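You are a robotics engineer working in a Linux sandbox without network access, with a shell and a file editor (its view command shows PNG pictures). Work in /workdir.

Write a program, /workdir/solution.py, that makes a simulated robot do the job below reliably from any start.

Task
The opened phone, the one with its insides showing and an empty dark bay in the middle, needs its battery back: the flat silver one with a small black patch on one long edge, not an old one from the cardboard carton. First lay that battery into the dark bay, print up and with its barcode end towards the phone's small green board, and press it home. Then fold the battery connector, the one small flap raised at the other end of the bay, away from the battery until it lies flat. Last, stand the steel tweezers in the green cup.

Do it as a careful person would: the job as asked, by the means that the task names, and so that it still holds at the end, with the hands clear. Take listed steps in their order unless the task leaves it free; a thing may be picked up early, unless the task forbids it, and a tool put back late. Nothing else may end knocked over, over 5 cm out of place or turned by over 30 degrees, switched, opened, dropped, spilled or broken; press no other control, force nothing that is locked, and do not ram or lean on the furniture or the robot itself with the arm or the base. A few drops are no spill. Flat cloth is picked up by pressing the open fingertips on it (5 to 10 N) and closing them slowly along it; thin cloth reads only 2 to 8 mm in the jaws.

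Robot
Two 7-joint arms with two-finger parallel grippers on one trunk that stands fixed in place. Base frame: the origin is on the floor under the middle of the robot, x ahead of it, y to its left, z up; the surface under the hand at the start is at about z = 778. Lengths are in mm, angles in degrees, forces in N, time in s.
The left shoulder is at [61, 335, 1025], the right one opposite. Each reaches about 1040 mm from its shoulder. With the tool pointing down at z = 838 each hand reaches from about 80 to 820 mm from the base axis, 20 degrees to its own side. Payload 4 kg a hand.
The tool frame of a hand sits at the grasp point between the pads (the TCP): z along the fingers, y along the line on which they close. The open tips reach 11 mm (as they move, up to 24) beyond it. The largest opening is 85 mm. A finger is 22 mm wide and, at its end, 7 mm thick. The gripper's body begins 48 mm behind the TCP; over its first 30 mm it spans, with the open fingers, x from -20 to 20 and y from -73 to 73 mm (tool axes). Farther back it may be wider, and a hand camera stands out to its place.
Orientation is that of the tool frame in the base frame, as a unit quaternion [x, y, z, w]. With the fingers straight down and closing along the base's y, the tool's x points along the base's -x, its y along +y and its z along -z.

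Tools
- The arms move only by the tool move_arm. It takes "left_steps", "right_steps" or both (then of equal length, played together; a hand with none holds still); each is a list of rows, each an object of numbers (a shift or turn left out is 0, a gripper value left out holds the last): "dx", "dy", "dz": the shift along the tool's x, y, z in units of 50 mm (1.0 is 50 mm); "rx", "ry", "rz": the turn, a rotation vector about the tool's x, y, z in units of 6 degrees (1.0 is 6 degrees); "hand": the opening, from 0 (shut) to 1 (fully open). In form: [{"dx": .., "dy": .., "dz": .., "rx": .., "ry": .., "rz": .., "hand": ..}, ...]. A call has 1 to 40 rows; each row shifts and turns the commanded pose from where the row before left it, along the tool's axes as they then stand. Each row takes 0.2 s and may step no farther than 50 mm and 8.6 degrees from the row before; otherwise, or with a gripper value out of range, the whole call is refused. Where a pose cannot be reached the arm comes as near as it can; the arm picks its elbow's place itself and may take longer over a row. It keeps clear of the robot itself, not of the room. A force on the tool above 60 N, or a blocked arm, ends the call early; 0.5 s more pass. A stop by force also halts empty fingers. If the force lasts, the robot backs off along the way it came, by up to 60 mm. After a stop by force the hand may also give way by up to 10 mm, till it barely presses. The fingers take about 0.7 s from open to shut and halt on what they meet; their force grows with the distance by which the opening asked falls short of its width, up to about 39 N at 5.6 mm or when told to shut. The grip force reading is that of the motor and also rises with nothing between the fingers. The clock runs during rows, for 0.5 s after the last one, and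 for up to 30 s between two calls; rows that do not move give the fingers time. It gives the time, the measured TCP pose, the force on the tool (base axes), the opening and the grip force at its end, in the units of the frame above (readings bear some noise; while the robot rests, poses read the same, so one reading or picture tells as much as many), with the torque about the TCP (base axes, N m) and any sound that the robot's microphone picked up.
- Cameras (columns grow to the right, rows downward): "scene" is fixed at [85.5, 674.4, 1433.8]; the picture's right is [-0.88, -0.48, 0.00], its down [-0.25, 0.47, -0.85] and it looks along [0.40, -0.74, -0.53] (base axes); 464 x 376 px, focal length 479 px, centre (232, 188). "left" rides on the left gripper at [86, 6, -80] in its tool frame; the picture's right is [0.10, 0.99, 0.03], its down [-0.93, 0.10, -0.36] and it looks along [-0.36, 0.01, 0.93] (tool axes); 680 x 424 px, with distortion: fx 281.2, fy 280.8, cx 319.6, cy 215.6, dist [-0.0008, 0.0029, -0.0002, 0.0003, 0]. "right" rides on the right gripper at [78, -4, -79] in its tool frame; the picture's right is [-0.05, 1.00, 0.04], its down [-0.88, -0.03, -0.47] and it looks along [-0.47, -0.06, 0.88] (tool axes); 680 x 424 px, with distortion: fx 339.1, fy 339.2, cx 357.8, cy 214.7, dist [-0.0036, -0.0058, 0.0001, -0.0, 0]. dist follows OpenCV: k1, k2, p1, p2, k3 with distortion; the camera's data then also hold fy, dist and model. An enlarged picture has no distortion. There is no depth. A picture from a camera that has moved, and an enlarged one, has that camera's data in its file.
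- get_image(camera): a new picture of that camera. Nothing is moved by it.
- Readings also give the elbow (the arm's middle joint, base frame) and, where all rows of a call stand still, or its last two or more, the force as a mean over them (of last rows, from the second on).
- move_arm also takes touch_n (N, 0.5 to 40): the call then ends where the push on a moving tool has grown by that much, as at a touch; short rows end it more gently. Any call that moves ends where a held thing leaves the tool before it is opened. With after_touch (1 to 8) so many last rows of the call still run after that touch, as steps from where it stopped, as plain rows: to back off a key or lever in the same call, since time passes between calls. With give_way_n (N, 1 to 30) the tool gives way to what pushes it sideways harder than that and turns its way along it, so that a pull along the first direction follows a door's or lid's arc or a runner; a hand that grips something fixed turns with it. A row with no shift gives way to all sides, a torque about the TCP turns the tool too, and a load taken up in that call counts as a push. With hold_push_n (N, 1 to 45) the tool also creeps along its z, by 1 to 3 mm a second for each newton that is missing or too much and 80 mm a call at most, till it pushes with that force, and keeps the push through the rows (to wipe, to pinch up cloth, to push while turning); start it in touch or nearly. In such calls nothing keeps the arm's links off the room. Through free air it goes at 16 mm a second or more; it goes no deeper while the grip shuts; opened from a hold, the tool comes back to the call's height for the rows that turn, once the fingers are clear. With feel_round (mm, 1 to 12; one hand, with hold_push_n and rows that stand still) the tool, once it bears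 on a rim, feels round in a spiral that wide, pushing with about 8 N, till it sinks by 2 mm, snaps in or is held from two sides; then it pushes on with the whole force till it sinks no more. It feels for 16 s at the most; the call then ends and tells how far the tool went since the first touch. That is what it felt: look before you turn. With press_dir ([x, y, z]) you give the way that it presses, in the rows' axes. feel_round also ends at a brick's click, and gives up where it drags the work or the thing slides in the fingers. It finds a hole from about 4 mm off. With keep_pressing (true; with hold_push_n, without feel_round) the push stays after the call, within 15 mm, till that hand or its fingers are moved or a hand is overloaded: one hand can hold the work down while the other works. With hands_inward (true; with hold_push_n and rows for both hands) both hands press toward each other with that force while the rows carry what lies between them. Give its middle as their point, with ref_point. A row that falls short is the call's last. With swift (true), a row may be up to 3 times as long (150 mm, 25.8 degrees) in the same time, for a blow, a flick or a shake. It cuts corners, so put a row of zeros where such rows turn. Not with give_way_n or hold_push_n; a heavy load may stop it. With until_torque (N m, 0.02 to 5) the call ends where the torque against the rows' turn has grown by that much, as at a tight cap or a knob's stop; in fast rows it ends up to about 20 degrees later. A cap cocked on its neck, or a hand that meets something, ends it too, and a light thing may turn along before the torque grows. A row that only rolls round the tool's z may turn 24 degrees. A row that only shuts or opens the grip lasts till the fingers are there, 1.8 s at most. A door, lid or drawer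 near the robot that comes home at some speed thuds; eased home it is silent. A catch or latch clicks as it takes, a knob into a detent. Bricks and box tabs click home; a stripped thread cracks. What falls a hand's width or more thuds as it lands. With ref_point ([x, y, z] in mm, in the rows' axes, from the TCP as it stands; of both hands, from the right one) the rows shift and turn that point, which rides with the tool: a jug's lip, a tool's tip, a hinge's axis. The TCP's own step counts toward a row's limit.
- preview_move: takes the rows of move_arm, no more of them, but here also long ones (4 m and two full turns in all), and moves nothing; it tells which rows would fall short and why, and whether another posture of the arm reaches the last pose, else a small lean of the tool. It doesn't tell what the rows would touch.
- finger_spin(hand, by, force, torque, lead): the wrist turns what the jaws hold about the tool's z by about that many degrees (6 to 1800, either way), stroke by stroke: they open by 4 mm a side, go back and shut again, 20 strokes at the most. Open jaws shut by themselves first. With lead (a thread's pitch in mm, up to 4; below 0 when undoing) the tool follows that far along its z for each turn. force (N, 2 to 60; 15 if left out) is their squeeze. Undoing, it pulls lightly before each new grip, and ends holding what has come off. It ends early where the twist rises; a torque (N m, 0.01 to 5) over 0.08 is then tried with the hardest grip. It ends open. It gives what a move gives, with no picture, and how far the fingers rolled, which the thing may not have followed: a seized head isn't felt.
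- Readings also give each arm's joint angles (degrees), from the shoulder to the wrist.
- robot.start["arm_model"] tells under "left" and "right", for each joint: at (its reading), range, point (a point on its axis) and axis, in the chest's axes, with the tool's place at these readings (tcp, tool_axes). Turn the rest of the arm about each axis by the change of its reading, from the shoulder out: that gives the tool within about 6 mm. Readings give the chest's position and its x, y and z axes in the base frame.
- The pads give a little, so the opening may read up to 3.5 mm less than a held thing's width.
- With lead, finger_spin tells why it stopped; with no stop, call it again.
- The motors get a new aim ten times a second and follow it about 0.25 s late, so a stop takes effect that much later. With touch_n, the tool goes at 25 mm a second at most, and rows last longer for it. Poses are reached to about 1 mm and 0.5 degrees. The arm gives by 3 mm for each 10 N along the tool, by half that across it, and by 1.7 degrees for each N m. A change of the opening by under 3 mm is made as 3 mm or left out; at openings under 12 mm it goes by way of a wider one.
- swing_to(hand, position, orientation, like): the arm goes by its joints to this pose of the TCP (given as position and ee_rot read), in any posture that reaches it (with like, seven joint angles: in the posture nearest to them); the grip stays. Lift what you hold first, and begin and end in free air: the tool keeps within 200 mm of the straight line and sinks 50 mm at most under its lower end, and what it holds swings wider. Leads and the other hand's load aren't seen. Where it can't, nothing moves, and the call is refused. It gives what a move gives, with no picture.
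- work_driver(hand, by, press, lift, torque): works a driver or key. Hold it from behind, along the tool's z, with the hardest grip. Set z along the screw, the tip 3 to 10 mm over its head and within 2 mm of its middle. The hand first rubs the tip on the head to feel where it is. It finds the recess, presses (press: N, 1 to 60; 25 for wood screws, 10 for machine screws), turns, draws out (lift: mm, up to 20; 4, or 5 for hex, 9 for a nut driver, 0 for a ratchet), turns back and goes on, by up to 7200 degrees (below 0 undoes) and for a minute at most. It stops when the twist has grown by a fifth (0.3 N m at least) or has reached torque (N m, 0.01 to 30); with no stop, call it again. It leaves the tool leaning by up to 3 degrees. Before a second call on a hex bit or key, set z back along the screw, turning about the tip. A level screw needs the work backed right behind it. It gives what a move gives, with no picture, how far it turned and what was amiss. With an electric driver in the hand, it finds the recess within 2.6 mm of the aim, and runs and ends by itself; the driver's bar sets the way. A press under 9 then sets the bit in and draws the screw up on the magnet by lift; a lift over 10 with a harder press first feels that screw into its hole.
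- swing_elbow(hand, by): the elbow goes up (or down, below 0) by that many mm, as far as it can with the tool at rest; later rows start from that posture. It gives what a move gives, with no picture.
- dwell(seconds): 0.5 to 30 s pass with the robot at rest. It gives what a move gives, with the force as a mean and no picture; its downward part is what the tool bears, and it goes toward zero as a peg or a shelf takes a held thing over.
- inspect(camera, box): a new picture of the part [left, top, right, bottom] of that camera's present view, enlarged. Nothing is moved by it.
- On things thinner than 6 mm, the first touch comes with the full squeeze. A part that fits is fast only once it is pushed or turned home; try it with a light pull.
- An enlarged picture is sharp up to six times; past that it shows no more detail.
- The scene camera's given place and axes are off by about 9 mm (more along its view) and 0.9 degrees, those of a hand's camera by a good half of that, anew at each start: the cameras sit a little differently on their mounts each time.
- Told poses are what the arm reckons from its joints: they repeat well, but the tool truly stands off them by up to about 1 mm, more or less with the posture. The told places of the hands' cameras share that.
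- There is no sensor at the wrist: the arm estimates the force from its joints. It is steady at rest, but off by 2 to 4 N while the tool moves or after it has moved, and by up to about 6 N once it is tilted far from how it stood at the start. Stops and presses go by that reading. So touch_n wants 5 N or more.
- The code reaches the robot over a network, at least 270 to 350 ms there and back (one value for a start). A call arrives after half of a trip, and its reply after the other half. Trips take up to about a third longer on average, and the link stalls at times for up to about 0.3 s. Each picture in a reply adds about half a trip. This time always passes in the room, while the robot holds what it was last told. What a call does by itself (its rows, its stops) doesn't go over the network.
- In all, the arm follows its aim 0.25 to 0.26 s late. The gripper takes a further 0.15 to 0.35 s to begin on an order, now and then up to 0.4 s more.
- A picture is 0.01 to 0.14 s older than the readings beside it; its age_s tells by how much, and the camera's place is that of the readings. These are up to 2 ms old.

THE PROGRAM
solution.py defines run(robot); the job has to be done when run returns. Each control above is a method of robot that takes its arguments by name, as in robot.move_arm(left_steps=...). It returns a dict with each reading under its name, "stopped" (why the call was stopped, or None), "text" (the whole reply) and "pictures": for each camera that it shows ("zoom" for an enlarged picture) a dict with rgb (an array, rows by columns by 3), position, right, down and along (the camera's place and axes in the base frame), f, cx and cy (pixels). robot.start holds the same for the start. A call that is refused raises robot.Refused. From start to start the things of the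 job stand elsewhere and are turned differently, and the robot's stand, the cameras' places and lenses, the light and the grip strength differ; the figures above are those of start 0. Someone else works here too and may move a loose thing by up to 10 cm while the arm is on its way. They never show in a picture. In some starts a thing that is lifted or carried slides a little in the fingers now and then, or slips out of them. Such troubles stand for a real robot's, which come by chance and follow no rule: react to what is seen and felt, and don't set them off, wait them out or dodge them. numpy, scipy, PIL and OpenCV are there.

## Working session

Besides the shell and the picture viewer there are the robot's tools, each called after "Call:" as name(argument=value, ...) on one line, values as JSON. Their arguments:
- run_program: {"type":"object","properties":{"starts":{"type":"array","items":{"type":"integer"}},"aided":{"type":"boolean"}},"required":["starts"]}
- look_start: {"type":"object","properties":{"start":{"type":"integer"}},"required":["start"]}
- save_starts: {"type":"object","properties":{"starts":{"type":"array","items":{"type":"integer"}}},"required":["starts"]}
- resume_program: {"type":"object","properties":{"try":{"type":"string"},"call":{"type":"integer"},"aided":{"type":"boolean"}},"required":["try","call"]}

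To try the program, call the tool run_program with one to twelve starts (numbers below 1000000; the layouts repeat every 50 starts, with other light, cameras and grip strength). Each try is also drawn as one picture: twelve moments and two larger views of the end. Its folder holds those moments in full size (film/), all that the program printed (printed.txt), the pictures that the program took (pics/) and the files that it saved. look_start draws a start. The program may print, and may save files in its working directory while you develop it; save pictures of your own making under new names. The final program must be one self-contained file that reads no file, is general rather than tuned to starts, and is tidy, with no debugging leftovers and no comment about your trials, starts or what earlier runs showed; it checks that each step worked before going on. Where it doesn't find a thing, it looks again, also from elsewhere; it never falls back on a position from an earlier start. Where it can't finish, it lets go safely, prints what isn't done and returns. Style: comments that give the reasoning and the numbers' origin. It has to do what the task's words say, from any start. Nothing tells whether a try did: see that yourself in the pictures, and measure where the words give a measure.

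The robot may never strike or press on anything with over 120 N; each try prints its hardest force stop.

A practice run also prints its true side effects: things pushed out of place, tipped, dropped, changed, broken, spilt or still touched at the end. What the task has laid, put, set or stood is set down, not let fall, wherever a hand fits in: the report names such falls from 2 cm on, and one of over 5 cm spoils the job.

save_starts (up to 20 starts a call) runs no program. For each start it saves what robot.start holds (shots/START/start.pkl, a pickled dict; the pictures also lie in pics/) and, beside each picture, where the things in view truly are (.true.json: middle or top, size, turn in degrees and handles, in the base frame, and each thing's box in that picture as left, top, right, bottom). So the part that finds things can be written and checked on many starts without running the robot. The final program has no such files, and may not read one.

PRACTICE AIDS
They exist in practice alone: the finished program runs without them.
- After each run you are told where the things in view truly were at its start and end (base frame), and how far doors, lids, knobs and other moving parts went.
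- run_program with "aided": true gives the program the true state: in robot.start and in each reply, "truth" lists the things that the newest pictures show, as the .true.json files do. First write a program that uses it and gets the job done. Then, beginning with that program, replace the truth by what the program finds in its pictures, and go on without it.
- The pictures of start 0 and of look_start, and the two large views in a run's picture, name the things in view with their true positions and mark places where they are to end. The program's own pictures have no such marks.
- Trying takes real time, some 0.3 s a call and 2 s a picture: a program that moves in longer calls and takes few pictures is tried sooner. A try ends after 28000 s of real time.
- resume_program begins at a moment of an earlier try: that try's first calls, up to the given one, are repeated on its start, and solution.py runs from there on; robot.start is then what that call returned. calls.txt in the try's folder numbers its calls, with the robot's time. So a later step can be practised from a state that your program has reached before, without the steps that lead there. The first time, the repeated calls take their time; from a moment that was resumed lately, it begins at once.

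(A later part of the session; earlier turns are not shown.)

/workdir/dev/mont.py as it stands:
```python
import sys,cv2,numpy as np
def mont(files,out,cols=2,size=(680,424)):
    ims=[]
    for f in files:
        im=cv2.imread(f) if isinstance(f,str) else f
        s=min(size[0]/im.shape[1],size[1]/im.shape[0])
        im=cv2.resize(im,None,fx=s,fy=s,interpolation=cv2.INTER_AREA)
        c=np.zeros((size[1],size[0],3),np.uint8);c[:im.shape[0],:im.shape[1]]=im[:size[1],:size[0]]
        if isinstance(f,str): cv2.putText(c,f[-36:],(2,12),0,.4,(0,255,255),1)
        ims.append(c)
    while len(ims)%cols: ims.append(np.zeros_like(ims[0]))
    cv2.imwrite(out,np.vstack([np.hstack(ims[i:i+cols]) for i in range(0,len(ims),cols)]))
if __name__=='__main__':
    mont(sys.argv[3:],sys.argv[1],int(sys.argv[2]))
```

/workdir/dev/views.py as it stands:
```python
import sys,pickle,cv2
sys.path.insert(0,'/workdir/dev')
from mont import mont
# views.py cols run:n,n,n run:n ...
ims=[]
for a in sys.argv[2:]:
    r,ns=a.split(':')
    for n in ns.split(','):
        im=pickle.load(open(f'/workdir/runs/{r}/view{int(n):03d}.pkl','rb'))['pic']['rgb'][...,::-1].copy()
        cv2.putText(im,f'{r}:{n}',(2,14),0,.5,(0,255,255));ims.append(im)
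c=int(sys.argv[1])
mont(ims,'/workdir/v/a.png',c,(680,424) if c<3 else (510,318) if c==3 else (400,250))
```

Call:
run_program(starts=[0,1,2,3,5,6], aided=true)

```text
start 0: the program ran to its end; ended at 596 s after 271 calls; force stops 0; side effects: none; picture: runs/013_start0/film.png
truly, at the start (base frame, mm): opened phone middle [419.0, 134.0, 784.0], turned -87.0 degrees; battery connector middle [440.0, 156.0, 792.0], turned to 96.0 degrees (shut 0.0, open 100.0); steel tweezers middle [470.0, -31.0, 786.0], turned 18.0 degrees; green cup middle [833.0, -25.0, 813.0], turned -143.0 degrees; soldering iron middle [380.0, -213.0, 852.0], turned -168.0 degrees; taped camera module middle [383.0, 334.0, 898.0], turned 5.0 degrees; cleaning toothbrush middle [460.0, -119.0, 790.0], turned 4.0 degrees; flat black brush middle [484.0, -154.0, 792.0], turned 26.0 degrees; grey precision screwdriver middle [439.0, -77.0, 790.0], turned -165.0 degrees; pink precision screwdriver middle [466.0, -93.0, 788.0], turned -175.0 degrees; grey screwdriver swivel cap middle [491.0, -63.0, 790.0], turned to 0.0 degrees (shut 0.0, open 360.0); scrap circuit board middle [442.0, -166.0, 782.0], turned -85.0 degrees; blue sticker middle [335.0, 333.0, 868.0], turned 5.0 degrees; pink screwdriver swivel cap middle [523.0, -88.0, 789.0], turned to 0.1 degrees (shut 0.0, open 360.0); old battery middle [474.0, -247.0, 807.0], turned 5.0 degrees; metal spudger middle [487.0, -83.0, 782.0], turned -166.0 degrees
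truly, at the end (base frame, mm): opened phone middle [419.0, 135.0, 784.0], turned -86.0 degrees; battery connector middle [440.0, 162.0, 786.0], turned to -0.0 degrees (shut 0.0, open 100.0); steel tweezers middle [460.0, -50.0, 788.0], turned 13.0 degrees; green cup middle [833.0, -25.0, 813.0], turned -143.0 degrees; carded battery middle [454.0, 483.0, 943.0], turned -65.0 degrees; soldering iron middle [380.0, -213.0, 852.0], turned -168.0 degrees; grey precision screwdriver middle [439.0, -77.0, 790.0], turned -165.0 degrees; pink precision screwdriver middle [466.0, -93.0, 788.0], turned -175.0 degrees; steel tweezers leg middle [459.0, -50.0, 782.0], turned to -0.0 degrees (shut 0.0, open 5.0); grey screwdriver swivel cap middle [491.0, -63.0, 790.0], turned to -0.0 degrees (shut 0.0, open 360.0); cleaning toothbrush middle [460.0, -119.0, 790.0], turned 4.0 degrees; metal spudger middle [487.0, -83.0, 782.0], turned -166.0 degrees; flat black brush middle [484.0, -154.0, 792.0], turned 26.0 degrees; rubber band middle [512.0, -70.0, 784.0], turned -111.0 degrees; pink screwdriver swivel cap middle [523.0, -88.0, 789.0], turned to 0.1 degrees (shut 0.0, open 360.0); scrap circuit board middle [442.0, -166.0, 782.0], turned -85.0 degrees
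truly, parts that move: battery connector turns from 0 (shut) to 100 (open) degrees: 96 at the start, -0 to 96 on the way, -0 at the end; grey screwdriver swivel cap turns from 0 (shut) to 360 (open) degrees: 0 at the start, 0 to 0 on the way, -0 at the end; pink screwdriver swivel cap turns from 0 (shut) to 360 (open) degrees: 0.1 at the start, 0.1 to 0.1 on the way, 0.1 at the end; steel tweezers leg turns from 0 (shut) to 5 (open) degrees: -0 at the start, -0 to 5.1 on the way, -0 at the end; phone power key slides from 0 (shut) to 1 (open) mm: -0 at the start, -0 to -0 on the way, -0 at the end; display connector turns from 0 (shut) to 100 (open) degrees: -0 at the start, -0 to -0 on the way, -0 at the end; phone volume key slides from 0 (shut) to 1 (open) mm: -0 at the start, -0 to -0 on the way, -0 at the end; sim tray catch slides from 0 (shut) to 1 (open) mm: -0 at the start, -0 to -0 on the way, -0 at the end
setback: the cup is no longer in sight
setback: the cup is no longer in sight
setback: the cup is no longer in sight
setback: the cup is no longer in sight
setback: a move was cut short: out of reach
setback: the cup is no longer in sight
setback: the tweezers were not found
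setback: the tweezers were not found
Not done: stand the tweezers in the cup (the tweezers were not found).

start 1: the program ran to its end; ended at 302 s after 142 calls; force stops 0; side effects: none; picture: runs/013_start1/film.png
truly, at the start (base frame, mm): opened phone middle [482.0, 111.0, 782.0], turned -94.0 degrees; battery connector middle [506.0, 129.0, 790.0], turned to 99.7 degrees (shut 0.0, open 100.0); steel tweezers middle [512.0, -61.0, 783.0], turned 13.0 degrees; green cup middle [935.0, -36.0, 811.0], turned -77.0 degrees; soldering iron middle [399.0, -228.0, 850.0], turned -175.0 degrees; taped camera module middle [473.0, 314.0, 896.0], turned -2.0 degrees; blue sticker middle [425.0, 319.0, 865.0], turned -2.0 degrees; lens sticker strip middle [521.0, 316.0, 859.0], turned -2.0 degrees; grey precision screwdriver middle [475.0, -101.0, 787.0], turned -173.0 degrees; cleaning toothbrush middle [490.0, -145.0, 788.0], turned -3.0 degrees; flat black brush middle [510.0, -184.0, 789.0], turned 19.0 degrees; soldering iron stand middle [434.0, -225.0, 816.0], turned -94.0 degrees; pink precision screwdriver middle [499.0, -121.0, 786.0], turned 178.0 degrees; scrap circuit board middle [467.0, -190.0, 780.0], turned -92.0 degrees; charging port board middle [438.0, -197.0, 777.0], turned -92.0 degrees; old battery middle [488.0, -274.0, 805.0], turned -2.0 degrees
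truly, at the end (base frame, mm): opened phone middle [483.0, 111.0, 782.0], turned -94.0 degrees; steel tweezers middle [946.0, -26.0, 837.0], turned -130.0 degrees; green cup middle [934.0, -36.0, 811.0], turned -77.0 degrees; thin tape roll middle [667.0, -100.0, 796.0], turned -92.0 degrees; ribbon cable middle [636.0, -58.0, 782.0], turned -95.0 degrees; pink screwdriver swivel cap middle [557.0, -123.0, 786.0], turned to 0.1 degrees (shut 0.0, open 360.0); grey screwdriver swivel cap middle [528.0, -94.0, 788.0], turned to 0.0 degrees (shut 0.0, open 360.0); phone middle frame middle [619.0, 40.0, 793.0], turned -93.0 degrees; black charger middle [625.0, -148.0, 789.0], turned 8.0 degrees; carded battery middle [553.0, 443.0, 941.0], turned -87.0 degrees; rubber band middle [548.0, -84.0, 780.0], turned -92.0 degrees; charging flex cable middle [635.0, -123.0, 783.0], turned -92.0 degrees; glue tube middle [618.0, -221.0, 817.0], turned 14.0 degrees; clear phone case middle [653.0, -5.0, 786.0], turned -93.0 degrees; metal spudger middle [522.0, -113.0, 780.0], turned -173.0 degrees; pink precision screwdriver middle [499.0, -121.0, 786.0], turned 178.0 degrees
truly, parts that move: battery connector turns from 0 (shut) to 100 (open) degrees: 99.7 at the start, -0 to 99.7 on the way, -0 at the end; phone power key slides from 0 (shut) to 1 (open) mm: -0 at the start, -0 to -0 on the way, -0 at the end; display connector turns from 0 (shut) to 100 (open) degrees: -0 at the start, -0 to -0 on the way, -0 at the end; steel tweezers leg turns from 0 (shut) to 5 (open) degrees: -0 at the start, -0 to 5.1 on the way, 5.1 at the end; phone volume key slides from 0 (shut) to 1 (open) mm: -0 at the start, -0 to -0 on the way, -0 at the end; grey screwdriver swivel cap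 turns from 0 (shut) to 360 (open) degrees: 0 at the start, 0 to 0 on the way, 0 at the end; pink screwdriver swivel cap turns from 0 (shut) to 360 (open) degrees: 0.1 at the start, 0.1 to 0.1 on the way, 0.1 at the end
setback: the cup is no longer in sight
setback: the cup is no longer in sight

start 2: the program ran to its end; ended at 146 s after 94 calls; force stops 0; side effects: none; picture: runs/013_start2/film.png
truly, at the start (base frame, mm): opened phone middle [481.0, 73.0, 793.0], turned -95.0 degrees; steel tweezers middle [504.0, -92.0, 794.0], turned 24.0 degrees; green cup middle [893.0, -180.0, 822.0], turned 105.0 degrees; soldering iron middle [390.0, -265.0, 860.0], turned -177.0 degrees; taped camera module middle [477.0, 276.0, 906.0], turned -3.0 degrees; blue sticker middle [429.0, 282.0, 876.0], turned -3.0 degrees; grey precision screwdriver middle [468.0, -139.0, 798.0], turned -174.0 degrees; pink precision screwdriver middle [492.0, -160.0, 797.0], turned 176.0 degrees; cleaning toothbrush middle [483.0, -184.0, 799.0], turned -5.0 degrees; grey screwdriver swivel cap middle [522.0, -134.0, 799.0], turned to 0.0 degrees (shut 0.0, open 360.0); flat black brush middle [501.0, -223.0, 800.0], turned 18.0 degrees; steel tweezers leg middle [506.0, -98.0, 794.0], turned to -0.0 degrees (shut 0.0, open 5.0); metal spudger middle [516.0, -152.0, 791.0], turned -174.0 degrees; scrap circuit board middle [458.0, -228.0, 790.0], turned -94.0 degrees; soldering iron stand middle [425.0, -262.0, 827.0], turned -95.0 degrees; pink screwdriver swivel cap middle [550.0, -163.0, 797.0], turned to 0.2 degrees (shut 0.0, open 360.0)
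truly, at the end (base frame, mm): opened phone middle [481.0, 73.0, 793.0], turned -95.0 degrees; battery connector middle [505.0, 91.0, 801.0], turned to 90.4 degrees (shut 0.0, open 100.0); steel tweezers middle [504.0, -92.0, 794.0], turned 24.0 degrees; green cup middle [893.0, -180.0, 822.0], turned 105.0 degrees; phone battery middle [460.0, -53.0, 792.0], turned 84.0 degrees; grey precision screwdriver middle [468.0, -139.0, 798.0], turned -174.0 degrees; steel tweezers leg middle [506.0, -98.0, 794.0], turned to -0.0 degrees (shut 0.0, open 5.0); soldering iron middle [390.0, -265.0, 860.0], turned -177.0 degrees; grey screwdriver swivel cap middle [522.0, -134.0, 799.0], turned to 0.0 degrees (shut 0.0, open 360.0); pink precision screwdriver middle [492.0, -160.0, 797.0], turned 176.0 degrees; carded battery middle [572.0, 412.0, 951.0], turned -75.0 degrees; cleaning toothbrush middle [483.0, -184.0, 799.0], turned -5.0 degrees; metal spudger middle [516.0, -152.0, 791.0], turned -174.0 degrees; tiny screw middle [552.0, -41.0, 792.0], turned -74.0 degrees; tiny screw middle [551.0, -32.0, 792.0], turned -104.0 degrees; tiny screw middle [554.0, -36.0, 792.0], turned -21.0 degrees
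truly, parts that move: grey screwdriver swivel cap turns from 0 (shut) to 360 (open) degrees: 0 at the start, 0 to 0 on the way, 0 at the end; steel tweezers leg turns from 0 (shut) to 5 (open) degrees: -0 at the start, -0 to -0 on the way, -0 at the end; pink screwdriver swivel cap turns from 0 (shut) to 360 (open) degrees: 0.2 at the start, 0.2 to 0.2 on the way, 0.2 at the end; display connector turns from 0 (shut) to 100 (open) degrees: -0 at the start, -0 to -0 on the way, -0 at the end; phone volume key slides from 0 (shut) to 1 (open) mm: -0 at the start, -0 to -0 on the way, -0 at the end; phone power key slides from 0 (shut) to 1 (open) mm: -0 at the start, -0 to -0 on the way, -0 at the end; battery connector turns from 0 (shut) to 100 (open) degrees: 90.4 at the start, 90.4 to 90.4 on the way, 90.4 at the end; sim tray catch slides from 0 (shut) to 1 (open) mm: -0 at the start, -0 to -0 on the way, -0 at the end
setback: a move was cut short: out of reach
setback: a move was cut short: out of reach
setback: the opened phone was not found
setback: the opened phone was not found
Not done: find the phone; lay the battery into the bay; press the battery home; fold the connector flat; stand the tweezers in the cup (the opened phone was not found).

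start 3: the program ran to its end; ended at 930 s after 447 calls; force stops 0; side effects: none; picture: runs/013_start3/film.png
truly, at the start (base frame, mm): opened phone middle [421.0, 138.0, 788.0], turned -88.0 degrees; battery connector middle [443.0, 159.0, 796.0], turned to 91.0 degrees (shut 0.0, open 100.0); steel tweezers middle [466.0, -28.0, 790.0], turned 25.0 degrees; green cup middle [918.0, -107.0, 817.0], turned 163.0 degrees; taped camera module middle [392.0, 339.0, 902.0], turned 4.0 degrees; lens sticker strip middle [440.0, 345.0, 866.0], turned 4.0 degrees; carded battery middle [484.0, 475.0, 947.0], turned -120.0 degrees; green display box middle [491.0, 414.0, 893.0], turned -86.0 degrees; blue sticker middle [344.0, 339.0, 871.0], turned 4.0 degrees; green display box middle [491.0, 415.0, 854.0], turned -86.0 degrees; soldering iron middle [372.0, -208.0, 856.0], turned -170.0 degrees; screen protector pack middle [508.0, 307.0, 796.0], turned -85.0 degrees; green display box middle [491.0, 415.0, 814.0], turned -86.0 degrees; wooden-handled pry stick middle [537.0, 264.0, 790.0], turned 1.0 degrees; flux pen middle [552.0, 265.0, 797.0], turned 3.0 degrees; pry card middle [395.0, 241.0, 786.0], turned -6.0 degrees
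truly, at the end (base frame, mm): opened phone middle [421.0, 138.0, 788.0], turned -88.0 degrees; battery connector middle [442.0, 163.0, 795.0], turned to 52.6 degrees (shut 0.0, open 100.0); steel tweezers middle [466.0, -28.0, 790.0], turned 25.0 degrees; green cup middle [918.0, -107.0, 817.0], turned 163.0 degrees; phone battery middle [422.0, 118.0, 792.0], turned -89.0 degrees; phone power key middle [383.0, 155.0, 789.0], slid to -0.0 (shut 0.0, open 1.0); display connector middle [412.0, 164.0, 790.0], turned to -0.0 degrees (shut 0.0, open 100.0); phone volume key middle [382.0, 182.0, 789.0], slid to -0.0 (shut 0.0, open 1.0); main board middle [420.0, 187.0, 789.0], turned -87.0 degrees; carded battery middle [484.0, 475.0, 947.0], turned -120.0 degrees; pry card middle [395.0, 241.0, 786.0], turned -6.0 degrees; silicone repair mat middle [506.0, 76.0, 785.0], turned -86.0 degrees; taped camera module middle [392.0, 339.0, 902.0], turned 4.0 degrees; sim tray middle [522.0, 99.0, 788.0], turned -71.0 degrees; phone back cover middle [523.0, 111.0, 787.0], turned -88.0 degrees; board cover middle [516.0, 157.0, 788.0], turned -87.0 degrees
truly, parts that move: battery connector turns from 0 (shut) to 100 (open) degrees: 91 at the start, 52.6 to 91 on the way, 52.6 at the end; steel tweezers leg turns from 0 (shut) to 5 (open) degrees: -0 at the start, -0 to -0 on the way, -0 at the end; grey screwdriver swivel cap turns from 0 (shut) to 360 (open) degrees: 0 at the start, 0 to 0 on the way, 0 at the end; phone power key slides from 0 (shut) to 1 (open) mm: -0 at the start, -0 to -0 on the way, -0 at the end; display connector turns from 0 (shut) to 100 (open) degrees: -0 at the start, -0 to -0 on the way, -0 at the end; phone volume key slides from 0 (shut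) to 1 (open) mm: -0 at the start, -0 to -0 on the way, -0 at the end; pink screwdriver swivel cap turns from 0 (shut) to 360 (open) degrees: 0.1 at the start, 0.1 to 0.1 on the way, 0.1 at the end
setback: the battery does not lie in the bay
setback: the battery does not lie in the bay
setback: a move was cut short: out of reach
setback: the battery does not lie in the bay
setback: a move was cut short: out of reach
setback: the battery does not lie in the bay
setback: a move was cut short: out of reach
setback: the battery does not lie in the bay
Not done: lay the battery into the bay; press the battery home; fold the connector flat; stand the tweezers in the cup (the battery does not lie in the bay).

start 5: the program ran to its end; ended at 317 s after 153 calls; force stops 0; side effects: none; picture: runs/013_start5/film.png
truly, at the start (base frame, mm): opened phone middle [454.0, 145.0, 777.0], turned -90.0 degrees; battery connector middle [476.0, 164.0, 785.0], turned to 93.5 degrees (shut 0.0, open 100.0); steel tweezers middle [495.0, -27.0, 778.0], turned 16.0 degrees; green cup middle [981.0, -18.0, 806.0], turned 68.0 degrees; taped camera module middle [432.0, 347.0, 891.0], turned 2.0 degrees; carded battery middle [525.0, 488.0, 936.0], turned -119.0 degrees; blue sticker middle [384.0, 349.0, 860.0], turned 2.0 degrees; green display box middle [533.0, 418.0, 888.0], turned -88.0 degrees; lens sticker strip middle [480.0, 351.0, 854.0], turned 2.0 degrees; soldering iron middle [391.0, -199.0, 845.0], turned -172.0 degrees; green display box middle [533.0, 418.0, 846.0], turned -88.0 degrees; green display box middle [533.0, 419.0, 805.0], turned -88.0 degrees; screen protector pack middle [546.0, 310.0, 784.0], turned -87.0 degrees; pry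 card middle [431.0, 249.0, 774.0], turned -8.0 degrees; old battery middle [482.0, -240.0, 800.0], turned 2.0 degrees; old battery middle [485.0, -245.0, 800.0], turned 2.0 degrees
truly, at the end (base frame, mm): opened phone middle [450.0, 146.0, 777.0], turned -92.0 degrees; steel tweezers middle [495.0, -22.0, 778.0], turned 16.0 degrees; green cup middle [981.0, -18.0, 806.0], turned 68.0 degrees; glue tube middle [610.0, -178.0, 813.0], turned 18.0 degrees; thin tape roll middle [651.0, -55.0, 790.0], turned -89.0 degrees; carded battery middle [525.0, 488.0, 936.0], turned -119.0 degrees; black charger middle [612.0, -105.0, 784.0], turned 11.0 degrees; charging flex cable middle [620.0, -80.0, 777.0], turned -88.0 degrees; pink screwdriver swivel cap middle [542.0, -85.0, 781.0], turned to 0.1 degrees (shut 0.0, open 360.0); ribbon cable middle [617.0, -15.0, 777.0], turned -91.0 degrees; grey screwdriver swivel cap middle [512.0, -58.0, 783.0], turned to 0.0 degrees (shut 0.0, open 360.0); rubber band middle [531.0, -46.0, 775.0], turned -88.0 degrees; lilac cable box middle [627.0, -184.0, 786.0], turned -88.0 degrees; metal spudger middle [507.0, -77.0, 775.0], turned -170.0 degrees; pink precision screwdriver middle [484.0, -86.0, 781.0], turned -179.0 degrees; steel tweezers leg middle [496.0, -29.0, 778.0], turned to -0.0 degrees (shut 0.0, open 5.0)
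truly, parts that move: battery connector turns from 0 (shut) to 100 (open) degrees: 93.5 at the start, -0 to 93.5 on the way, -0 at the end; steel tweezers leg turns from 0 (shut) to 5 (open) degrees: -0 at the start, -0 to 5.1 on the way, -0 at the end; grey screwdriver swivel cap turns from 0 (shut) to 360 (open) degrees: 0 at the start, 0 to 0 on the way, 0 at the end; phone power key slides from 0 (shut) to 1 (open) mm: -0 at the start, -0 to -0 on the way, -0 at the end; display connector turns from 0 (shut) to 100 (open) degrees: -0 at the start, -0 to -0 on the way, -0 at the end; phone volume key slides from 0 (shut) to 1 (open) mm: -0 at the start, -0 to -0 on the way, -0 at the end; sim tray catch slides from 0 (shut) to 1 (open) mm: -0 at the start, -0 to -0 on the way, -0 at the end; pink screwdriver swivel cap turns from 0 (shut) to 360 (open) degrees: 0.1 at the start, 0.1 to 0.1 on the way, 0.1 at the end
setback: the cup is no longer in sight
setback: the cup is no longer in sight

start 6: the program ran to its end; ended at 579 s after 269 calls; force stops 0; side effects: none; picture: runs/013_start6/film.png
truly, at the start (base frame, mm): opened phone middle [451.0, 21.0, 794.0], turned -99.0 degrees; battery connector middle [476.0, 37.0, 802.0], turned to 96.0 degrees (shut 0.0, open 100.0); steel tweezers middle [467.0, -148.0, 795.0], turned 10.0 degrees; green cup middle [786.0, -193.0, 823.0], turned -46.0 degrees; taped camera module middle [458.0, 224.0, 908.0], turned -7.0 degrees; soldering iron middle [340.0, -311.0, 862.0], turned -180.0 degrees; blue sticker middle [411.0, 232.0, 877.0], turned -7.0 degrees; lens sticker strip middle [506.0, 221.0, 872.0], turned -7.0 degrees; green display box middle [568.0, 280.0, 899.0], turned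 -96.0 degrees; grey precision screwdriver middle [425.0, -190.0, 799.0], turned -177.0 degrees; carded battery middle [571.0, 351.0, 953.0], turned -120.0 degrees; pink precision screwdriver middle [448.0, -212.0, 798.0], turned 173.0 degrees; cleaning toothbrush middle [438.0, -236.0, 800.0], turned -8.0 degrees; flat black brush middle [454.0, -275.0, 801.0], turned 14.0 degrees; grey screwdriver swivel cap middle [479.0, -188.0, 800.0], turned to 0.0 degrees (shut 0.0, open 360.0); scrap circuit board middle [411.0, -278.0, 792.0], turned -97.0 degrees
truly, at the end (base frame, mm): opened phone middle [451.0, 21.0, 794.0], turned -98.0 degrees; steel tweezers middle [801.0, -193.0, 849.0], turned -166.0 degrees; green cup middle [786.0, -193.0, 823.0], turned -46.0 degrees; phone middle frame middle [581.0, -61.0, 805.0], turned -98.0 degrees; clear phone case middle [611.0, -110.0, 798.0], turned -98.0 degrees; sim tray middle [543.0, -36.0, 794.0], turned -82.0 degrees; phone back cover middle [546.0, -25.0, 793.0], turned -98.0 degrees; silicone repair mat middle [523.0, -56.0, 791.0], turned -97.0 degrees; ribbon cable middle [590.0, -161.0, 794.0], turned -100.0 degrees; dead circuit board middle [639.0, 13.0, 793.0], turned -97.0 degrees; thin tape roll middle [617.0, -205.0, 808.0], turned -97.0 degrees; masking tape roll middle [740.0, -76.0, 807.0], turned -97.0 degrees; board cover middle [547.0, 22.0, 794.0], turned -98.0 degrees; carded battery middle [571.0, 351.0, 953.0], turned -120.0 degrees; blue phone middle [736.0, -66.0, 792.0], turned -97.0 degrees; rubber band middle [500.0, -179.0, 792.0], turned -97.0 degrees
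truly, parts that move: battery connector turns from 0 (shut) to 100 (open) degrees: 96 at the start, -0 to 96 on the way, -0 at the end; grey screwdriver swivel cap turns from 0 (shut) to 360 (open) degrees: 0 at the start, 0 to 0 on the way, 0 at the end; steel tweezers leg turns from 0 (shut) to 5 (open) degrees: -0 at the start, -0 to 5.1 on the way, -0 at the end; pink screwdriver swivel cap turns from 0 (shut) to 360 (open) degrees: 0.1 at the start, 0.1 to 0.1 on the way, 0.1 at the end; display connector turns from 0 (shut) to 100 (open) degrees: -0 at the start, -0 to -0 on the way, -0 at the end; phone power key slides from 0 (shut) to 1 (open) mm: -0 at the start, -0 to -0 on the way, -0 at the end; phone volume key slides from 0 (shut) to 1 (open) mm: -0 at the start, -0 to -0 on the way, -0 at the end
setback: the battery has not snapped home
setback: the cup is no longer in sight
setback: the cup is no longer in sight
setback: the cup is no longer in sight
setback: the cup is no longer in sight
```

```bash
cd /workdir; cut -c1-200 runs/013_start2/log.txt | sed 's/np.float[0-9]*(\([-0-9.]\{1,4\}\)[0-9]*)/\1/g' | head -42
```

```text
#2 l t4 [379.9, 450.8, 1149.3] F [-1.6, -1.5, -0.5] g 85.10 0.00 j [-2 3 21 84 -2 93 173]
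== calibrate 0
#4 r t8 [439.8, 29.8, 1030.8] F [0.2, -0.2, 1.7] g 85.10 0.10 j [27 34 -30 68 16 83 125]
#5 r t10 [439.9, 29.7, 1031.3] F [0.4, 0.1, 1.7] g 85.10 0.00 j [27 34 -30 68 16 83 125]
match_sketch view6 -> [(0.63, <488.05 51.39 786.60 y-95.00 t0.00>), (0.51, <509.35 53.24 786.60 y-75.00 t0.00>), (0.47, <468.26 59.85 786.60 y-115.
fit_phone view7 <488.05 51.39 786.60 y-95.00 t0.00> -> <492.41 53.04 778.52 y-94.92 t0.00> (0.1s)
#8 r t14 [492.3, -16.4, 928.2] F [-0.9, -0.3, 0.7] g 85.10 0.00 j [20 39 -29 77 19 68 130]
#10 r t17 [492.2, 53.5, 858.1] F [0.4, 0.2, 1.4] g 85.10 0.00 j [28 49 -26 72 22 64 124]
#12 r t24 [492.8, 52.7, 857.9] F [-1.0, 0.4, -0.9] g 85.10 0.00 j [51 46 19 74 -16 63 -30]
#14 r t28 [492.6, -27.1, 858.5] F [-0.4, 0.3, 0.4] g 85.10 0.00 j [33 40 -4 85 3 55 53]
#16 r t30 [492.1, 53.3, 828.5] F [-0.4, -0.3, 0.5] g 85.10 0.10 j [40 48 -4 74 4 58 46]
fit_mount <492.41 53.04 778.52 y-94.92 t0.00> -> (array([-1.24, -13.82, -1.52, -0.08, -0.13, 0.37]), <479.36 52.04 773.71 y-95.30 t0.00>) (0.0s)
#18 r t32 [480.7, 52.2, 811.8] F [0.4, 0.4, 8.0] g 66.90 2.80 j [41 48 -2 78 2 54 41]
SETBACK a move was cut short: out of reach
== let_go
#19 r t34 [479.4, 52.0, 857.5] F [-1.0, 0.1, 0.7] g 66.40 0.10 j [41 45 -3 75 2 60 41]
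== calibrate 1
#20 r t39 [438.9, 29.9, 1026.9] F [0.2, 0.1, 0.5] g 66.40 0.00 j [29 33 -27 68 14 82 126]
SETBACK a move was cut short: out of reach
== let_go
#21 r t40 [439.0, 30.0, 1026.6] F [0.3, 0.1, 0.5] g 66.40 0.00 j [29 33 -27 68 14 82 126]
== calibrate 2
#22 r t42 [440.3, 29.9, 1030.7] F [0.1, 1.3, 0.9] g 66.40 0.00 j [29 33 -27 68 14 83 126]
#23 r t43 [440.2, 29.9, 1030.5] F [0.2, 1.3, 0.9] g 85.10 0.00 j [29 33 -27 68 14 83 126]
match_sketch view24 -> [(0.59, <474.34 49.58 786.60 y-95.00 t0.00>), (0.49, <495.92 51.20 786.60 y-75.00 t0.00>), (0.45, <453.58 56.77 786.60 y-115.
fit_phone view25 <474.34 49.58 786.60 y-95.00 t0.00> -> None (0.1s)
fit_phone view26 <495.92 51.20 786.60 y-75.00 t0.00> -> None (0.1s)
fit_phone view27 <453.58 56.77 786.60 y-115.00 t0.00> -> None (0.1s)
fit_phone view28 <542.09 280.15 786.60 y130.00 t0.00> -> None (0.1s)
#29 r t52 [429.7, 30.1, 1030.6] F [-0.4, 0.3, -0.1] g 85.10 0.10 j [41 30 -6 70 3 81 44]
#30 r t53 [429.7, 30.0, 1030.4] F [-0.5, 0.3, -0.2] g 85.10 0.00 j [41 30 -6 70 3 81 44]
match_sketch view31 -> [(0.56, <475.45 56.14 786.60 y-95.00 t0.00>), (0.42, <462.72 59.76 786.60 y-5.00 t0.00>), (0.41, <495.67 55.36 786.60 y-75.00
fit_phone view32 <475.45 56.14 786.60 y-95.00 t0.00> -> None (0.1s)
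fit_phone view33 <462.72 59.76 786.60 y-5.00 t0.00> -> None (0.1s)
fit_phone view34 <495.67 55.36 786.60 y-75.00 t0.00> -> None (0.1s)
fit_phone view35 <571.79 14.64 786.60 y-25.00 t0.00> -> None (0.1s)
#36 r t62 [560.0, -80.0, 1030.9] F [-0.6, 1.3, 0.3] g 85.10 0.00 j [15 38 -25 58 15 87 144]
#37 r t63 [559.9, -79.8, 1031.0] F [-0.5, 1.3, 0.3] g 85.10 0.00 j [15 38 -25 58 15 87 144]
match_sketch view38 -> [(0.63, <473.38 44.94 786.60 y-100.00 t0.00>), (0.56, <496.70 42.88 786.60 y-80.00 t0.00>), (0.49, <453.37 54.31 786.60 y-120
fit_phone view39 <473.38 44.94 786.60 y-100.00 t0.00> -> None (0.1s)
fit_phone view40 <496.70 42.88 786.60 y-80.00 t0.00> -> None (0.1s)
fit_phone view41 <453.37 54.31 786.60 y-120.00 t0.00> -> None (0.1s)
```

```bash
cd /workdir && cat > dev/lj <<'E'
#!/bin/bash
sed 's/ ([0-9.]*s)$//; s/np.float[0-9]*(\([-0-9.]\{1,4\}\)[0-9]*)/\1/g; s/ t0.00>/>/g' /workdir/runs/$1/log.txt | cut -c1-${2:-170}
E
chmod +x dev/lj; grep -h fit_mount runs/01[23]*/log.txt | cut -c1-150; dev/lj 013_start0 | grep -B4 -A3 "out of reach"; dev/lg 013_start3 150 | sed -n '/== lay_battery 0/,/== lay_battery 1/p' | head -75
```

```text
fit_mount <411.04 41.78 782.16 y-93.20 t0.00> -> (array([-0.25, 3.87, 1.48, -0.85, -0.13, -0.23]), <419.20 39.52 784.44 y-92.97 t0.00>) (0.0s)
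fit_mount <455.65 129.25 777.97 y-90.31 t0.00> -> (array([-3.52, -4.27, -1.39, -0.42, -0.11, 0.05]), <453.36 124.73 777.92 y-90.34 t0.00>) (0.0s)
fit_mount <475.43 66.42 789.34 y-95.71 t0.00> -> (array([1.89, 0.42, 0.25, -0.35, 0.44, -0.35]), <476.85 70.37 790.60 y-95.25 t0.00>) (0.0s)
fit_mount <420.56 111.40 787.33 y-86.64 t0.00> -> (array([1.96, -0.54, -0.2 , -0.31, -0.01, -0.26]), <420.86 112.86 787.80 y-86.46 t0.00>) (0.0s)
fit_mount <477.77 90.36 794.24 y-93.47 t0.00> -> (array([2.45, 6.4 , 1.09, 0.55, -0.38, -0.04]), <481.12 90.49 793.27 y-93.68 t0.00>) (0.0s)
fit_mount <492.41 53.04 778.52 y-94.92 t0.00> -> (array([-1.24, -13.82, -1.52, -0.08, -0.13, 0.37]), <479.36 52.04 773.71 y-95.30 t0.00>) (0.0s)
fit_mount <417.48 114.93 795.52 y-88.18 t0.00> -> (array([3.72, 1.93, 0.76, -0.47, -0.19, -0.23]), <421.77 117.08 795.98 y-87.99 t0.00>) (0.0s)
fit_mount <455.54 129.15 777.84 y-90.29 t0.00> -> (array([-3.57, -4.27, -1.29, -0.42, -0.1 , 0.02]), <453.34 124.68 777.92 y-90.32 t0.00>) (0.0s)
fit_mount <447.78 -7.02 785.66 y-98.88 t0.00> -> (array([6.13, -2.56, -1.05, -0.55, 0.1 , -0.03]), <447.71 -0.30 787.09 y-98.81 t0.00>) (0.0s)
#161 r t372 [415.2, -50.9, 807.4] F [0.9, -0.3, 2.6] g 11.20 0.20 j [-1 64 -74 103 66 70 102]
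#162 r t374 [415.5, -51.0, 861.9] F [0.0, 1.3, -0.6] g 11.20 0.10 j [-2 59 -78 100 60 75 105]
== stand_tweezers 4
#163 r t377 [597.8, -73.3, 1054.3] F [0.5, 0.0, 0.4] g 11.20 0.00 j [-3 47 -78 72 65 86 114]
SETBACK a move was cut short: out of reach
== let_go
#164 r t378 [597.6, -73.3, 1054.2] F [0.5, 0.2, 0.4] g 11.20 0.10 j [-4 47 -78 72 65 86 114]
== stand_tweezers 5
== lay_battery 0
#22 r t42 [440.1, 29.8, 1034.9] F [-0.5, -0.4, -0.9] g 66.40 0.00
#23 r t43 [440.1, 29.9, 1034.8] F [-0.5, -0.4, -0.8] g 85.30 0.10
match_sketch view24 -> [(0.90, <416.66 9.89 790.07 y95.00 t0.00>), (0.58, <428.99 12.47 790.07 y-85.00 t0.00>), (0.46, <523.89 214.39 790.07 y175.00 t
fit_battery view25 <416.66 9.89 790.07 y95.00 t0.00> -> <417.08 10.97 789.79 y94.03 t0.36>
== pick_battery <417.08 10.97 789.79 y94.03 t0.36> {'along': 0}
#26 r t55 [417.0, 10.9, 851.7] F [-0.5, 0.4, -1.3] g 68.40 0.10
fit_battery view27 <417.08 10.97 789.79 y94.03 t0.36> -> <416.68 10.64 789.24 y94.05 t0.17>
#28 r t57 [416.6, 10.4, 815.4] F [0.7, -1.1, -0.1] g 68.40 0.10
fit_battery view29 <416.68 10.64 789.24 y94.05 t0.17> -> <416.85 10.31 788.95 y94.01 t0.13>
#30 r t59 [417.0, 9.5, 808.0] F [0.7, -0.5, -1.3] g 68.40 0.00
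#31 r t60 [416.6, 10.8, 808.3] F [0.5, -1.1, -0.6] g 68.40 0.10
#32 r t63 [416.4, 10.9, 802.1] F [0.1, -0.2, 0.5] g 68.40 0.10 stopped in row 8 (right hand): TOUCH's lin
#33 r t64 [416.4, 10.9, 802.1] F [-0.1, -0.3, 0.4] g 67.90 0.10
#34 r t67 [417.2, 11.2, 803.6] F [-0.9, -0.7, 3.7] g 62.10 10.50
TRUTH phone battery [417.0, 11.0, 787.0] -> [417.0, 10.0, 803.0] 94.00 0
#35 r t69 [417.0, 10.3, 820.0] F [-0.9, -1.0, -0.8] g 62.10 20.30
= pick_battery <0.90 0.00 14.64 y-179.88 t0.07>
== place_battery <0.90 0.00 14.64 y-179.88 t0.07>
TRUTH phone battery [417.0, 10.0, 803.0] -> [423.0, 70.0, 804.0] -88.00 0
#36 r t76 [423.4, 69.2, 820.8] F [0.4, 0.1, -1.0] g 62.10 19.50
fit_phone view37 <421.91 117.29 790.07 y-88.00 t0.00> -> <421.70 117.13 790.03 y-87.99 t0.00>
fit_battery view38 <423.37 70.06 806.15 y-88.18 t0.14> -> <423.48 69.94 806.22 y-87.91 t0.12>
== seat_misses <423.48 69.94 806.22 y-87.91 t0.12>
= seat_misses [[48.26 0.06 14.29] [48.17 0.06 14.32] [48.26 0.18 14.45] [48.17 0.18 14.48]]
TRUTH phone battery [423.0, 69.0, 804.0] -> [422.0, 118.0, 793.0] -88.00 0
#39 r t82 [421.7, 117.3, 809.5] F [-0.1, -2.9, -0.7] g 62.10 19.60
#40 r t83 [421.8, 117.5, 809.6] F [-0.1, -2.7, -0.9] g 62.10 20.60
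#41 r t84 [421.8, 117.5, 809.6] F [0.0, -2.6, -0.8] g 62.10 19.70
#42 r t85 [421.2, 117.4, 810.6] F [0.0, -1.6, -1.0] g 62.10 19.60
#43 r t87 [421.0, 117.4, 810.1] F [-0.1, -0.9, 0.5] g 62.10 19.60
#44 r t88 [422.0, 117.5, 809.7] F [-0.1, -1.3, -0.5] g 62.10 19.50
#45 r t89 [421.5, 117.6, 810.4] F [0.2, -1.8, -0.5] g 62.10 20.00
fit_battery view46 <421.58 118.34 795.82 y-88.39 t0.12> -> <421.85 118.50 795.73 y-88.38 t0.10>
== seat_misses <421.85 118.50 795.73 y-88.38 t0.10>
= seat_misses [[-0.57 0.46 3.82] [-0.16 0.46 3.85] [-0.58 -0.07 3.95] [-0.16 -0.07 3.98]]
#47 r t91 [421.8, 117.0, 809.7] F [0.1, -0.7, -1.7] g 62.10 20.10
#48 r t92 [421.2, 117.4, 810.0] F [0.5, -0.9, -0.1] g 62.10 19.60
fit_battery view49 <421.54 118.31 795.33 y-87.89 t0.10> -> <420.88 118.07 795.15 y-87.87 t0.12>
== seat_misses <420.88 118.07 795.15 y-87.87 t0.12>
= seat_misses [[0.1 -0.88 3.23] [-0.03 -0.88 3.25] [0.1 -0.7 3.4] [-0.04 -0.7 3.42]]
#50 r t94 [421.5, 117.6, 809.5] F [-0.3, -0.9, 0.0] g 62.10 20.10
#51 r t96 [422.0, 116.5, 809.9] F [-0.5, -0.9, -0.3] g 62.10 20.00
#52 r t97 [421.6, 117.7, 810.8] F [0.1, -0.5, -0.2] g 62.10 19.80
#53 r t98 [421.7, 117.7, 809.6] F [0.6, -0.1, -0.7] g 62.10 19.80
#54 r t100 [422.6, 117.4, 810.8] F [0.0, -1.6, -1.8] g 62.10 19.40
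#55 r t101 [422.3, 117.5, 810.3] F [1.2, -0.9, -2.5] g 62.10 20.00
fit_battery view56 <422.00 118.27 795.46 y-87.87 t0.30> -> <422.23 118.41 795.41 y-87.99 t0.25>
== seat_misses <422.23 118.41 795.41 y-87.99 t0.25>
= seat_misses [[-0.27 0.57 3.64] [-0.27 0.57 3.8] [-0.27 0.57 3.36] [-0.27 0.57 3.52]]
#57 r t103 [421.5, 117.3, 809.5] F [1.2, -0.5, -0.9] g 62.10 19.80
#58 r t104 [421.5, 117.4, 809.6] F [1.2, -0.9, -1.4] g 62.10 20.30
#59 r t106 [422.0, 117.0, 810.5] F [1.7, 0.5, -1.1] g 62.10 19.90
#60 r t107 [421.8, 117.0, 810.3] F [1.6, 0.5, -1.2] g 62.10 20.30
#61 r t108 [421.8, 117.1, 810.1] F [1.7, -1.1, -1.0] g 62.10 20.20
#62 r t110 [421.5, 118.1, 809.5] F [0.7, -1.9, -0.9] g 62.10 20.10
fit_battery view63 <421.39 118.89 794.60 y-88.15 t0.28> -> <421.44 118.65 794.87 y-87.98 t0.21>
== seat_misses <421.44 118.65 794.87 y-87.98 t0.21>
= seat_misses [[-0.53 -0.21 2.89] [-0.54 -0.21 2.89] [-0.53 -0.2 3.18] [-0.54 -0.2 3.18]]
#64 r t112 [421.7, 117.5, 809.7] F [0.4, 0.2, -2.0] g 62.10 19.40
#65 r t113 [421.7, 117.3, 810.2] F [1.1, -0.1, -1.2] g 62.10 20.20
#66 r t114 [421.7, 117.4, 810.1] F [0.8, -0.3, -1.3] g 62.10 19.70
#67 r t115 [421.9, 117.2, 810.0] F [0.8, -0.1, -1.5] g 62.10 19.90
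#68 r t117 [421.7, 117.4, 809.8] F [0.9, -1.3, -0.8] g 62.10 20.20
#69 r t118 [421.8, 117.4, 809.8] F [0.9, -1.3, -0.7] g 62.10 20.30
fit_battery view70 <421.72 117.97 795.17 y-87.82 t0.15> -> <421.87 117.80 795.12 y-87.97 t0.19>
== seat_misses <421.87 117.80 795.12 y-87.97 t0.19>
= seat_misses [[0.35 0.18 3.16] [0.33 0.18 3.15] [0.35 0.2 3.42] [0.33 0.2 3.41]]
#71 r t120 [421.8, 117.8, 810.2] F [1.5, -0.2, -1.5] g 68.40 0.10
#72 r t124 [422.7, 117.5, 848.6] F [0.1, -0.5, -0.1] g 85.30 0.00
fit_phone view73 <421.70 117.13 790.03 y-87.99 t0.00> -> <421.71 117.06 790.26 y-87.71 t0.00>
match_sketch view73 -> [(0.62, <421.67 119.06 792.06 y-90.00 t0.00>), (0.46, <421.67 117.06 792.06 y90.00 t0.00>), (0.40, <428.47 109.28 792.06 y-60.0
fit_battery view73 <421.67 119.06 792.06 y-90.00 t0.00> -> <421.30 117.84 793.51 y-88.35 t2.56>
== seat_misses <421.30 117.84 793.51 y-88.35 t2.56>
= seat_misses [[-0.14 0.1 0.05] [0.54 0.03 2.8] [-0.14 -0.78 0.11] [0.54 -0.84 2.85]]
```

```bash
cd /workdir && dev/lg 013_start3 150 | sed -n '/fit_battery view73/,$p' | grep -v "^match\|== seat\|^fit_batt" | head -64;  python3 dev/views.py 2 013_start3:46,73
```

```text
= seat_misses [[-0.14 0.1 0.05] [0.54 0.03 2.8] [-0.14 -0.78 0.11] [0.54 -0.84 2.85]]
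= seat_misses [[-0.14 0.1 0.05] [0.54 0.03 2.8] [-0.14 -0.78 0.11] [0.54 -0.84 2.85]]
== push_battery [[-0.14 0.1 0.05] [0.54 0.03 2.8] [-0.14 -0.78 0.11] [0.54 -0.84 2.85]]
#74 r t129 [380.2, 117.0, 822.6] F [1.0, -1.3, -1.3] g 0.00 28.20
#75 r t131 [380.0, 117.1, 814.7] F [0.3, -0.6, -0.2] g 0.00 27.80
#76 r t132 [379.9, 115.8, 815.7] F [0.4, 0.5, 0.1] g 0.00 27.80
#77 r t134 [380.0, 117.1, 816.2] F [1.9, -0.8, 0.3] g 0.00 28.50
#78 r t135 [379.9, 117.0, 816.2] F [1.8, -0.8, 0.3] g 0.00 28.20
#79 r t136 [379.0, 115.5, 816.2] F [1.7, -0.7, -0.4] g 0.00 28.10
#80 r t138 [380.1, 116.1, 816.1] F [-0.2, -0.5, -0.7] g 0.00 28.00
#81 r t140 [385.1, 116.7, 816.4] F [0.7, 0.3, -0.8] g 0.00 28.00
#82 r t141 [385.0, 116.8, 849.1] F [-0.6, 0.1, -1.8] g 0.00 28.10
#83 r t146 [422.2, 118.1, 849.4] F [0.8, -1.4, -0.1] g 84.70 0.00
fit_phone view84 <421.71 117.06 790.26 y-87.71 t0.00> -> <421.58 116.95 790.33 y-87.71 t0.00>
= seat_misses [[-0.14 0.07 0.03] [0.54 -0. 2.81] [-0.14 -0.8 0.13] [0.53 -0.87 2.9]]
= seat_misses [[-0.14 0.07 0.03] [0.54 -0. 2.81] [-0.14 -0.8 0.13] [0.53 -0.87 2.9]]
== push_battery [[-0.14 0.07 0.03] [0.54 -0. 2.81] [-0.14 -0.8 0.13] [0.53 -0.87 2.9]]
#85 r t151 [380.6, 117.3, 823.3] F [2.2, -0.9, 0.6] g 0.00 28.60
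#86 r t153 [380.2, 117.1, 815.6] F [0.3, -1.7, 0.4] g 0.00 28.10
#87 r t154 [380.2, 117.2, 815.8] F [0.2, -1.7, 0.4] g 0.00 28.20
#88 r t155 [379.3, 115.4, 816.5] F [0.1, -1.7, 1.1] g 0.00 28.00
#89 r t157 [379.5, 116.9, 816.2] F [1.3, -0.6, -0.3] g 0.00 28.00
#90 r t158 [379.9, 115.7, 815.6] F [1.1, -0.5, -0.4] g 0.00 28.20
#91 r t159 [379.4, 116.2, 816.1] F [1.8, 0.8, -1.3] g 0.00 27.90
#92 r t162 [384.1, 116.0, 817.0] F [2.3, 0.8, -1.6] g 0.00 28.10
#93 r t163 [385.0, 116.1, 849.2] F [-0.2, 0.5, -0.6] g 0.00 28.40
#94 r t168 [423.0, 118.0, 850.3] F [-1.0, -1.0, -1.2] g 85.30 0.00
fit_phone view95 <421.58 116.95 790.33 y-87.71 t0.00> -> <421.62 117.15 790.31 y-87.72 t0.00>
= seat_misses [[-0.11 0.03 0.1] [0.52 -0.04 2.88] [-0.12 -0.78 0.09] [0.52 -0.85 2.87]]
= seat_misses [[-0.11 0.03 0.1] [0.52 -0.04 2.88] [-0.12 -0.78 0.09] [0.52 -0.85 2.87]]
== push_battery [[-0.11 0.03 0.1] [0.52 -0.04 2.88] [-0.12 -0.78 0.09] [0.52 -0.85 2.87]]
#96 r t173 [380.3, 116.6, 823.9] F [-0.3, 0.0, -1.9] g 0.00 28.00
#97 r t175 [380.4, 117.2, 816.9] F [0.0, -1.1, 0.6] g 0.00 27.70
#98 r t176 [379.5, 117.0, 816.0] F [-0.2, 0.1, -1.7] g 0.00 27.70
#99 r t177 [380.0, 115.9, 815.8] F [0.6, -0.4, -2.2] g 0.00 28.40
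#100 r t179 [379.7, 116.9, 816.1] F [0.9, -0.8, -1.4] g 0.00 28.40
#101 r t181 [384.5, 116.9, 816.2] F [0.7, -0.7, -1.8] g 0.00 28.10
#102 r t182 [385.0, 117.3, 849.9] F [0.7, -1.6, 1.3] g 0.00 28.30
#103 r t187 [422.4, 118.4, 850.8] F [0.3, 0.6, -1.6] g 85.30 0.00
fit_phone view104 <421.62 117.15 790.31 y-87.72 t0.00> -> <421.55 116.98 790.23 y-87.72 t0.00>
= seat_misses [[-0.13 0.06 0.03] [0.54 -0. 2.83] [-0.14 -0.8 0.06] [0.54 -0.86 2.87]]
= seat_misses [[-0.13 0.06 0.03] [0.54 -0. 2.83] [-0.14 -0.8 0.06] [0.54 -0.86 2.87]]
== push_battery [[-0.13 0.06 0.03] [0.54 -0. 2.83] [-0.14 -0.8 0.06] [0.54 -0.86 2.87]]
#105 r t192 [380.4, 116.8, 825.1] F [1.9, -1.8, -0.7] g 0.00 27.90
#106 r t194 [380.5, 117.1, 817.0] F [1.4, -1.1, -0.2] g 0.00 28.50
#107 r t195 [379.4, 116.5, 816.7] F [2.6, -0.6, 0.2] g 0.00 28.00
#108 r t196 [379.7, 116.8, 816.8] F [2.7, 0.1, 0.9] g 0.00 28.10
#109 r t198 [380.0, 115.5, 815.2] F [1.8, -0.1, 1.1] g 0.00 27.60
#110 r t199 [379.4, 116.1, 816.4] F [1.0, -0.1, 1.0] g 0.00 27.80
#111 r t201 [384.2, 117.0, 816.5] F [0.6, 0.2, 0.0] g 0.00 28.30
#112 r t202 [384.4, 116.8, 850.7] F [0.1, -0.9, 0.3] g 0.00 28.00
#113 r t207 [422.7, 118.0, 851.6] F [1.0, -1.8, -0.9] g 84.70 0.10
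fit_phone view114 <421.55 116.98 790.23 y-87.72 t0.00> -> <421.72 116.94 790.21 y-87.70 t0.00>
= seat_misses [[-0.13 0.05 0.05] [0.55 -0.02 2.89] [-0.13 -0.81 0.07] [0.55 -0.88 2.9]]
= seat_misses [[-0.13 0.05 0.05] [0.55 -0.02 2.89] [-0.13 -0.81 0.07] [0.55 -0.88 2.9]]
== push_battery [[-0.13 0.05 0.05] [0.55 -0.02 2.89] [-0.13 -0.81 0.07] [0.55 -0.88 2.9]]
#115 r t212 [380.8, 116.8, 825.8] F [-0.1, -1.1, 0.3] g 0.00 27.40
#116 r t214 [381.0, 116.9, 817.6] F [1.2, -1.7, 0.4] g 0.00 27.10
#117 r t215 [380.2, 116.6, 817.5] F [0.8, -1.5, -0.9] g 0.00 26.60
#118 r t217 [379.1, 115.8, 815.7] F [1.2, -0.5, 0.9] g 0.00 27.30
#119 r t218 [379.4, 115.9, 815.9] F [1.2, -0.5, 0.8] g 0.00 26.90
#120 r t220 [384.6, 116.1, 816.5] F [1.2, -0.5, 1.0] g 0.00 27.00
#121 r t221 [385.1, 116.6, 852.5] F [-0.5, -0.5, -0.5] g 0.00 26.90
#122 r t226 [422.9, 117.8, 853.3] F [0.1, -0.8, 1.2] g 84.70 0.10
```

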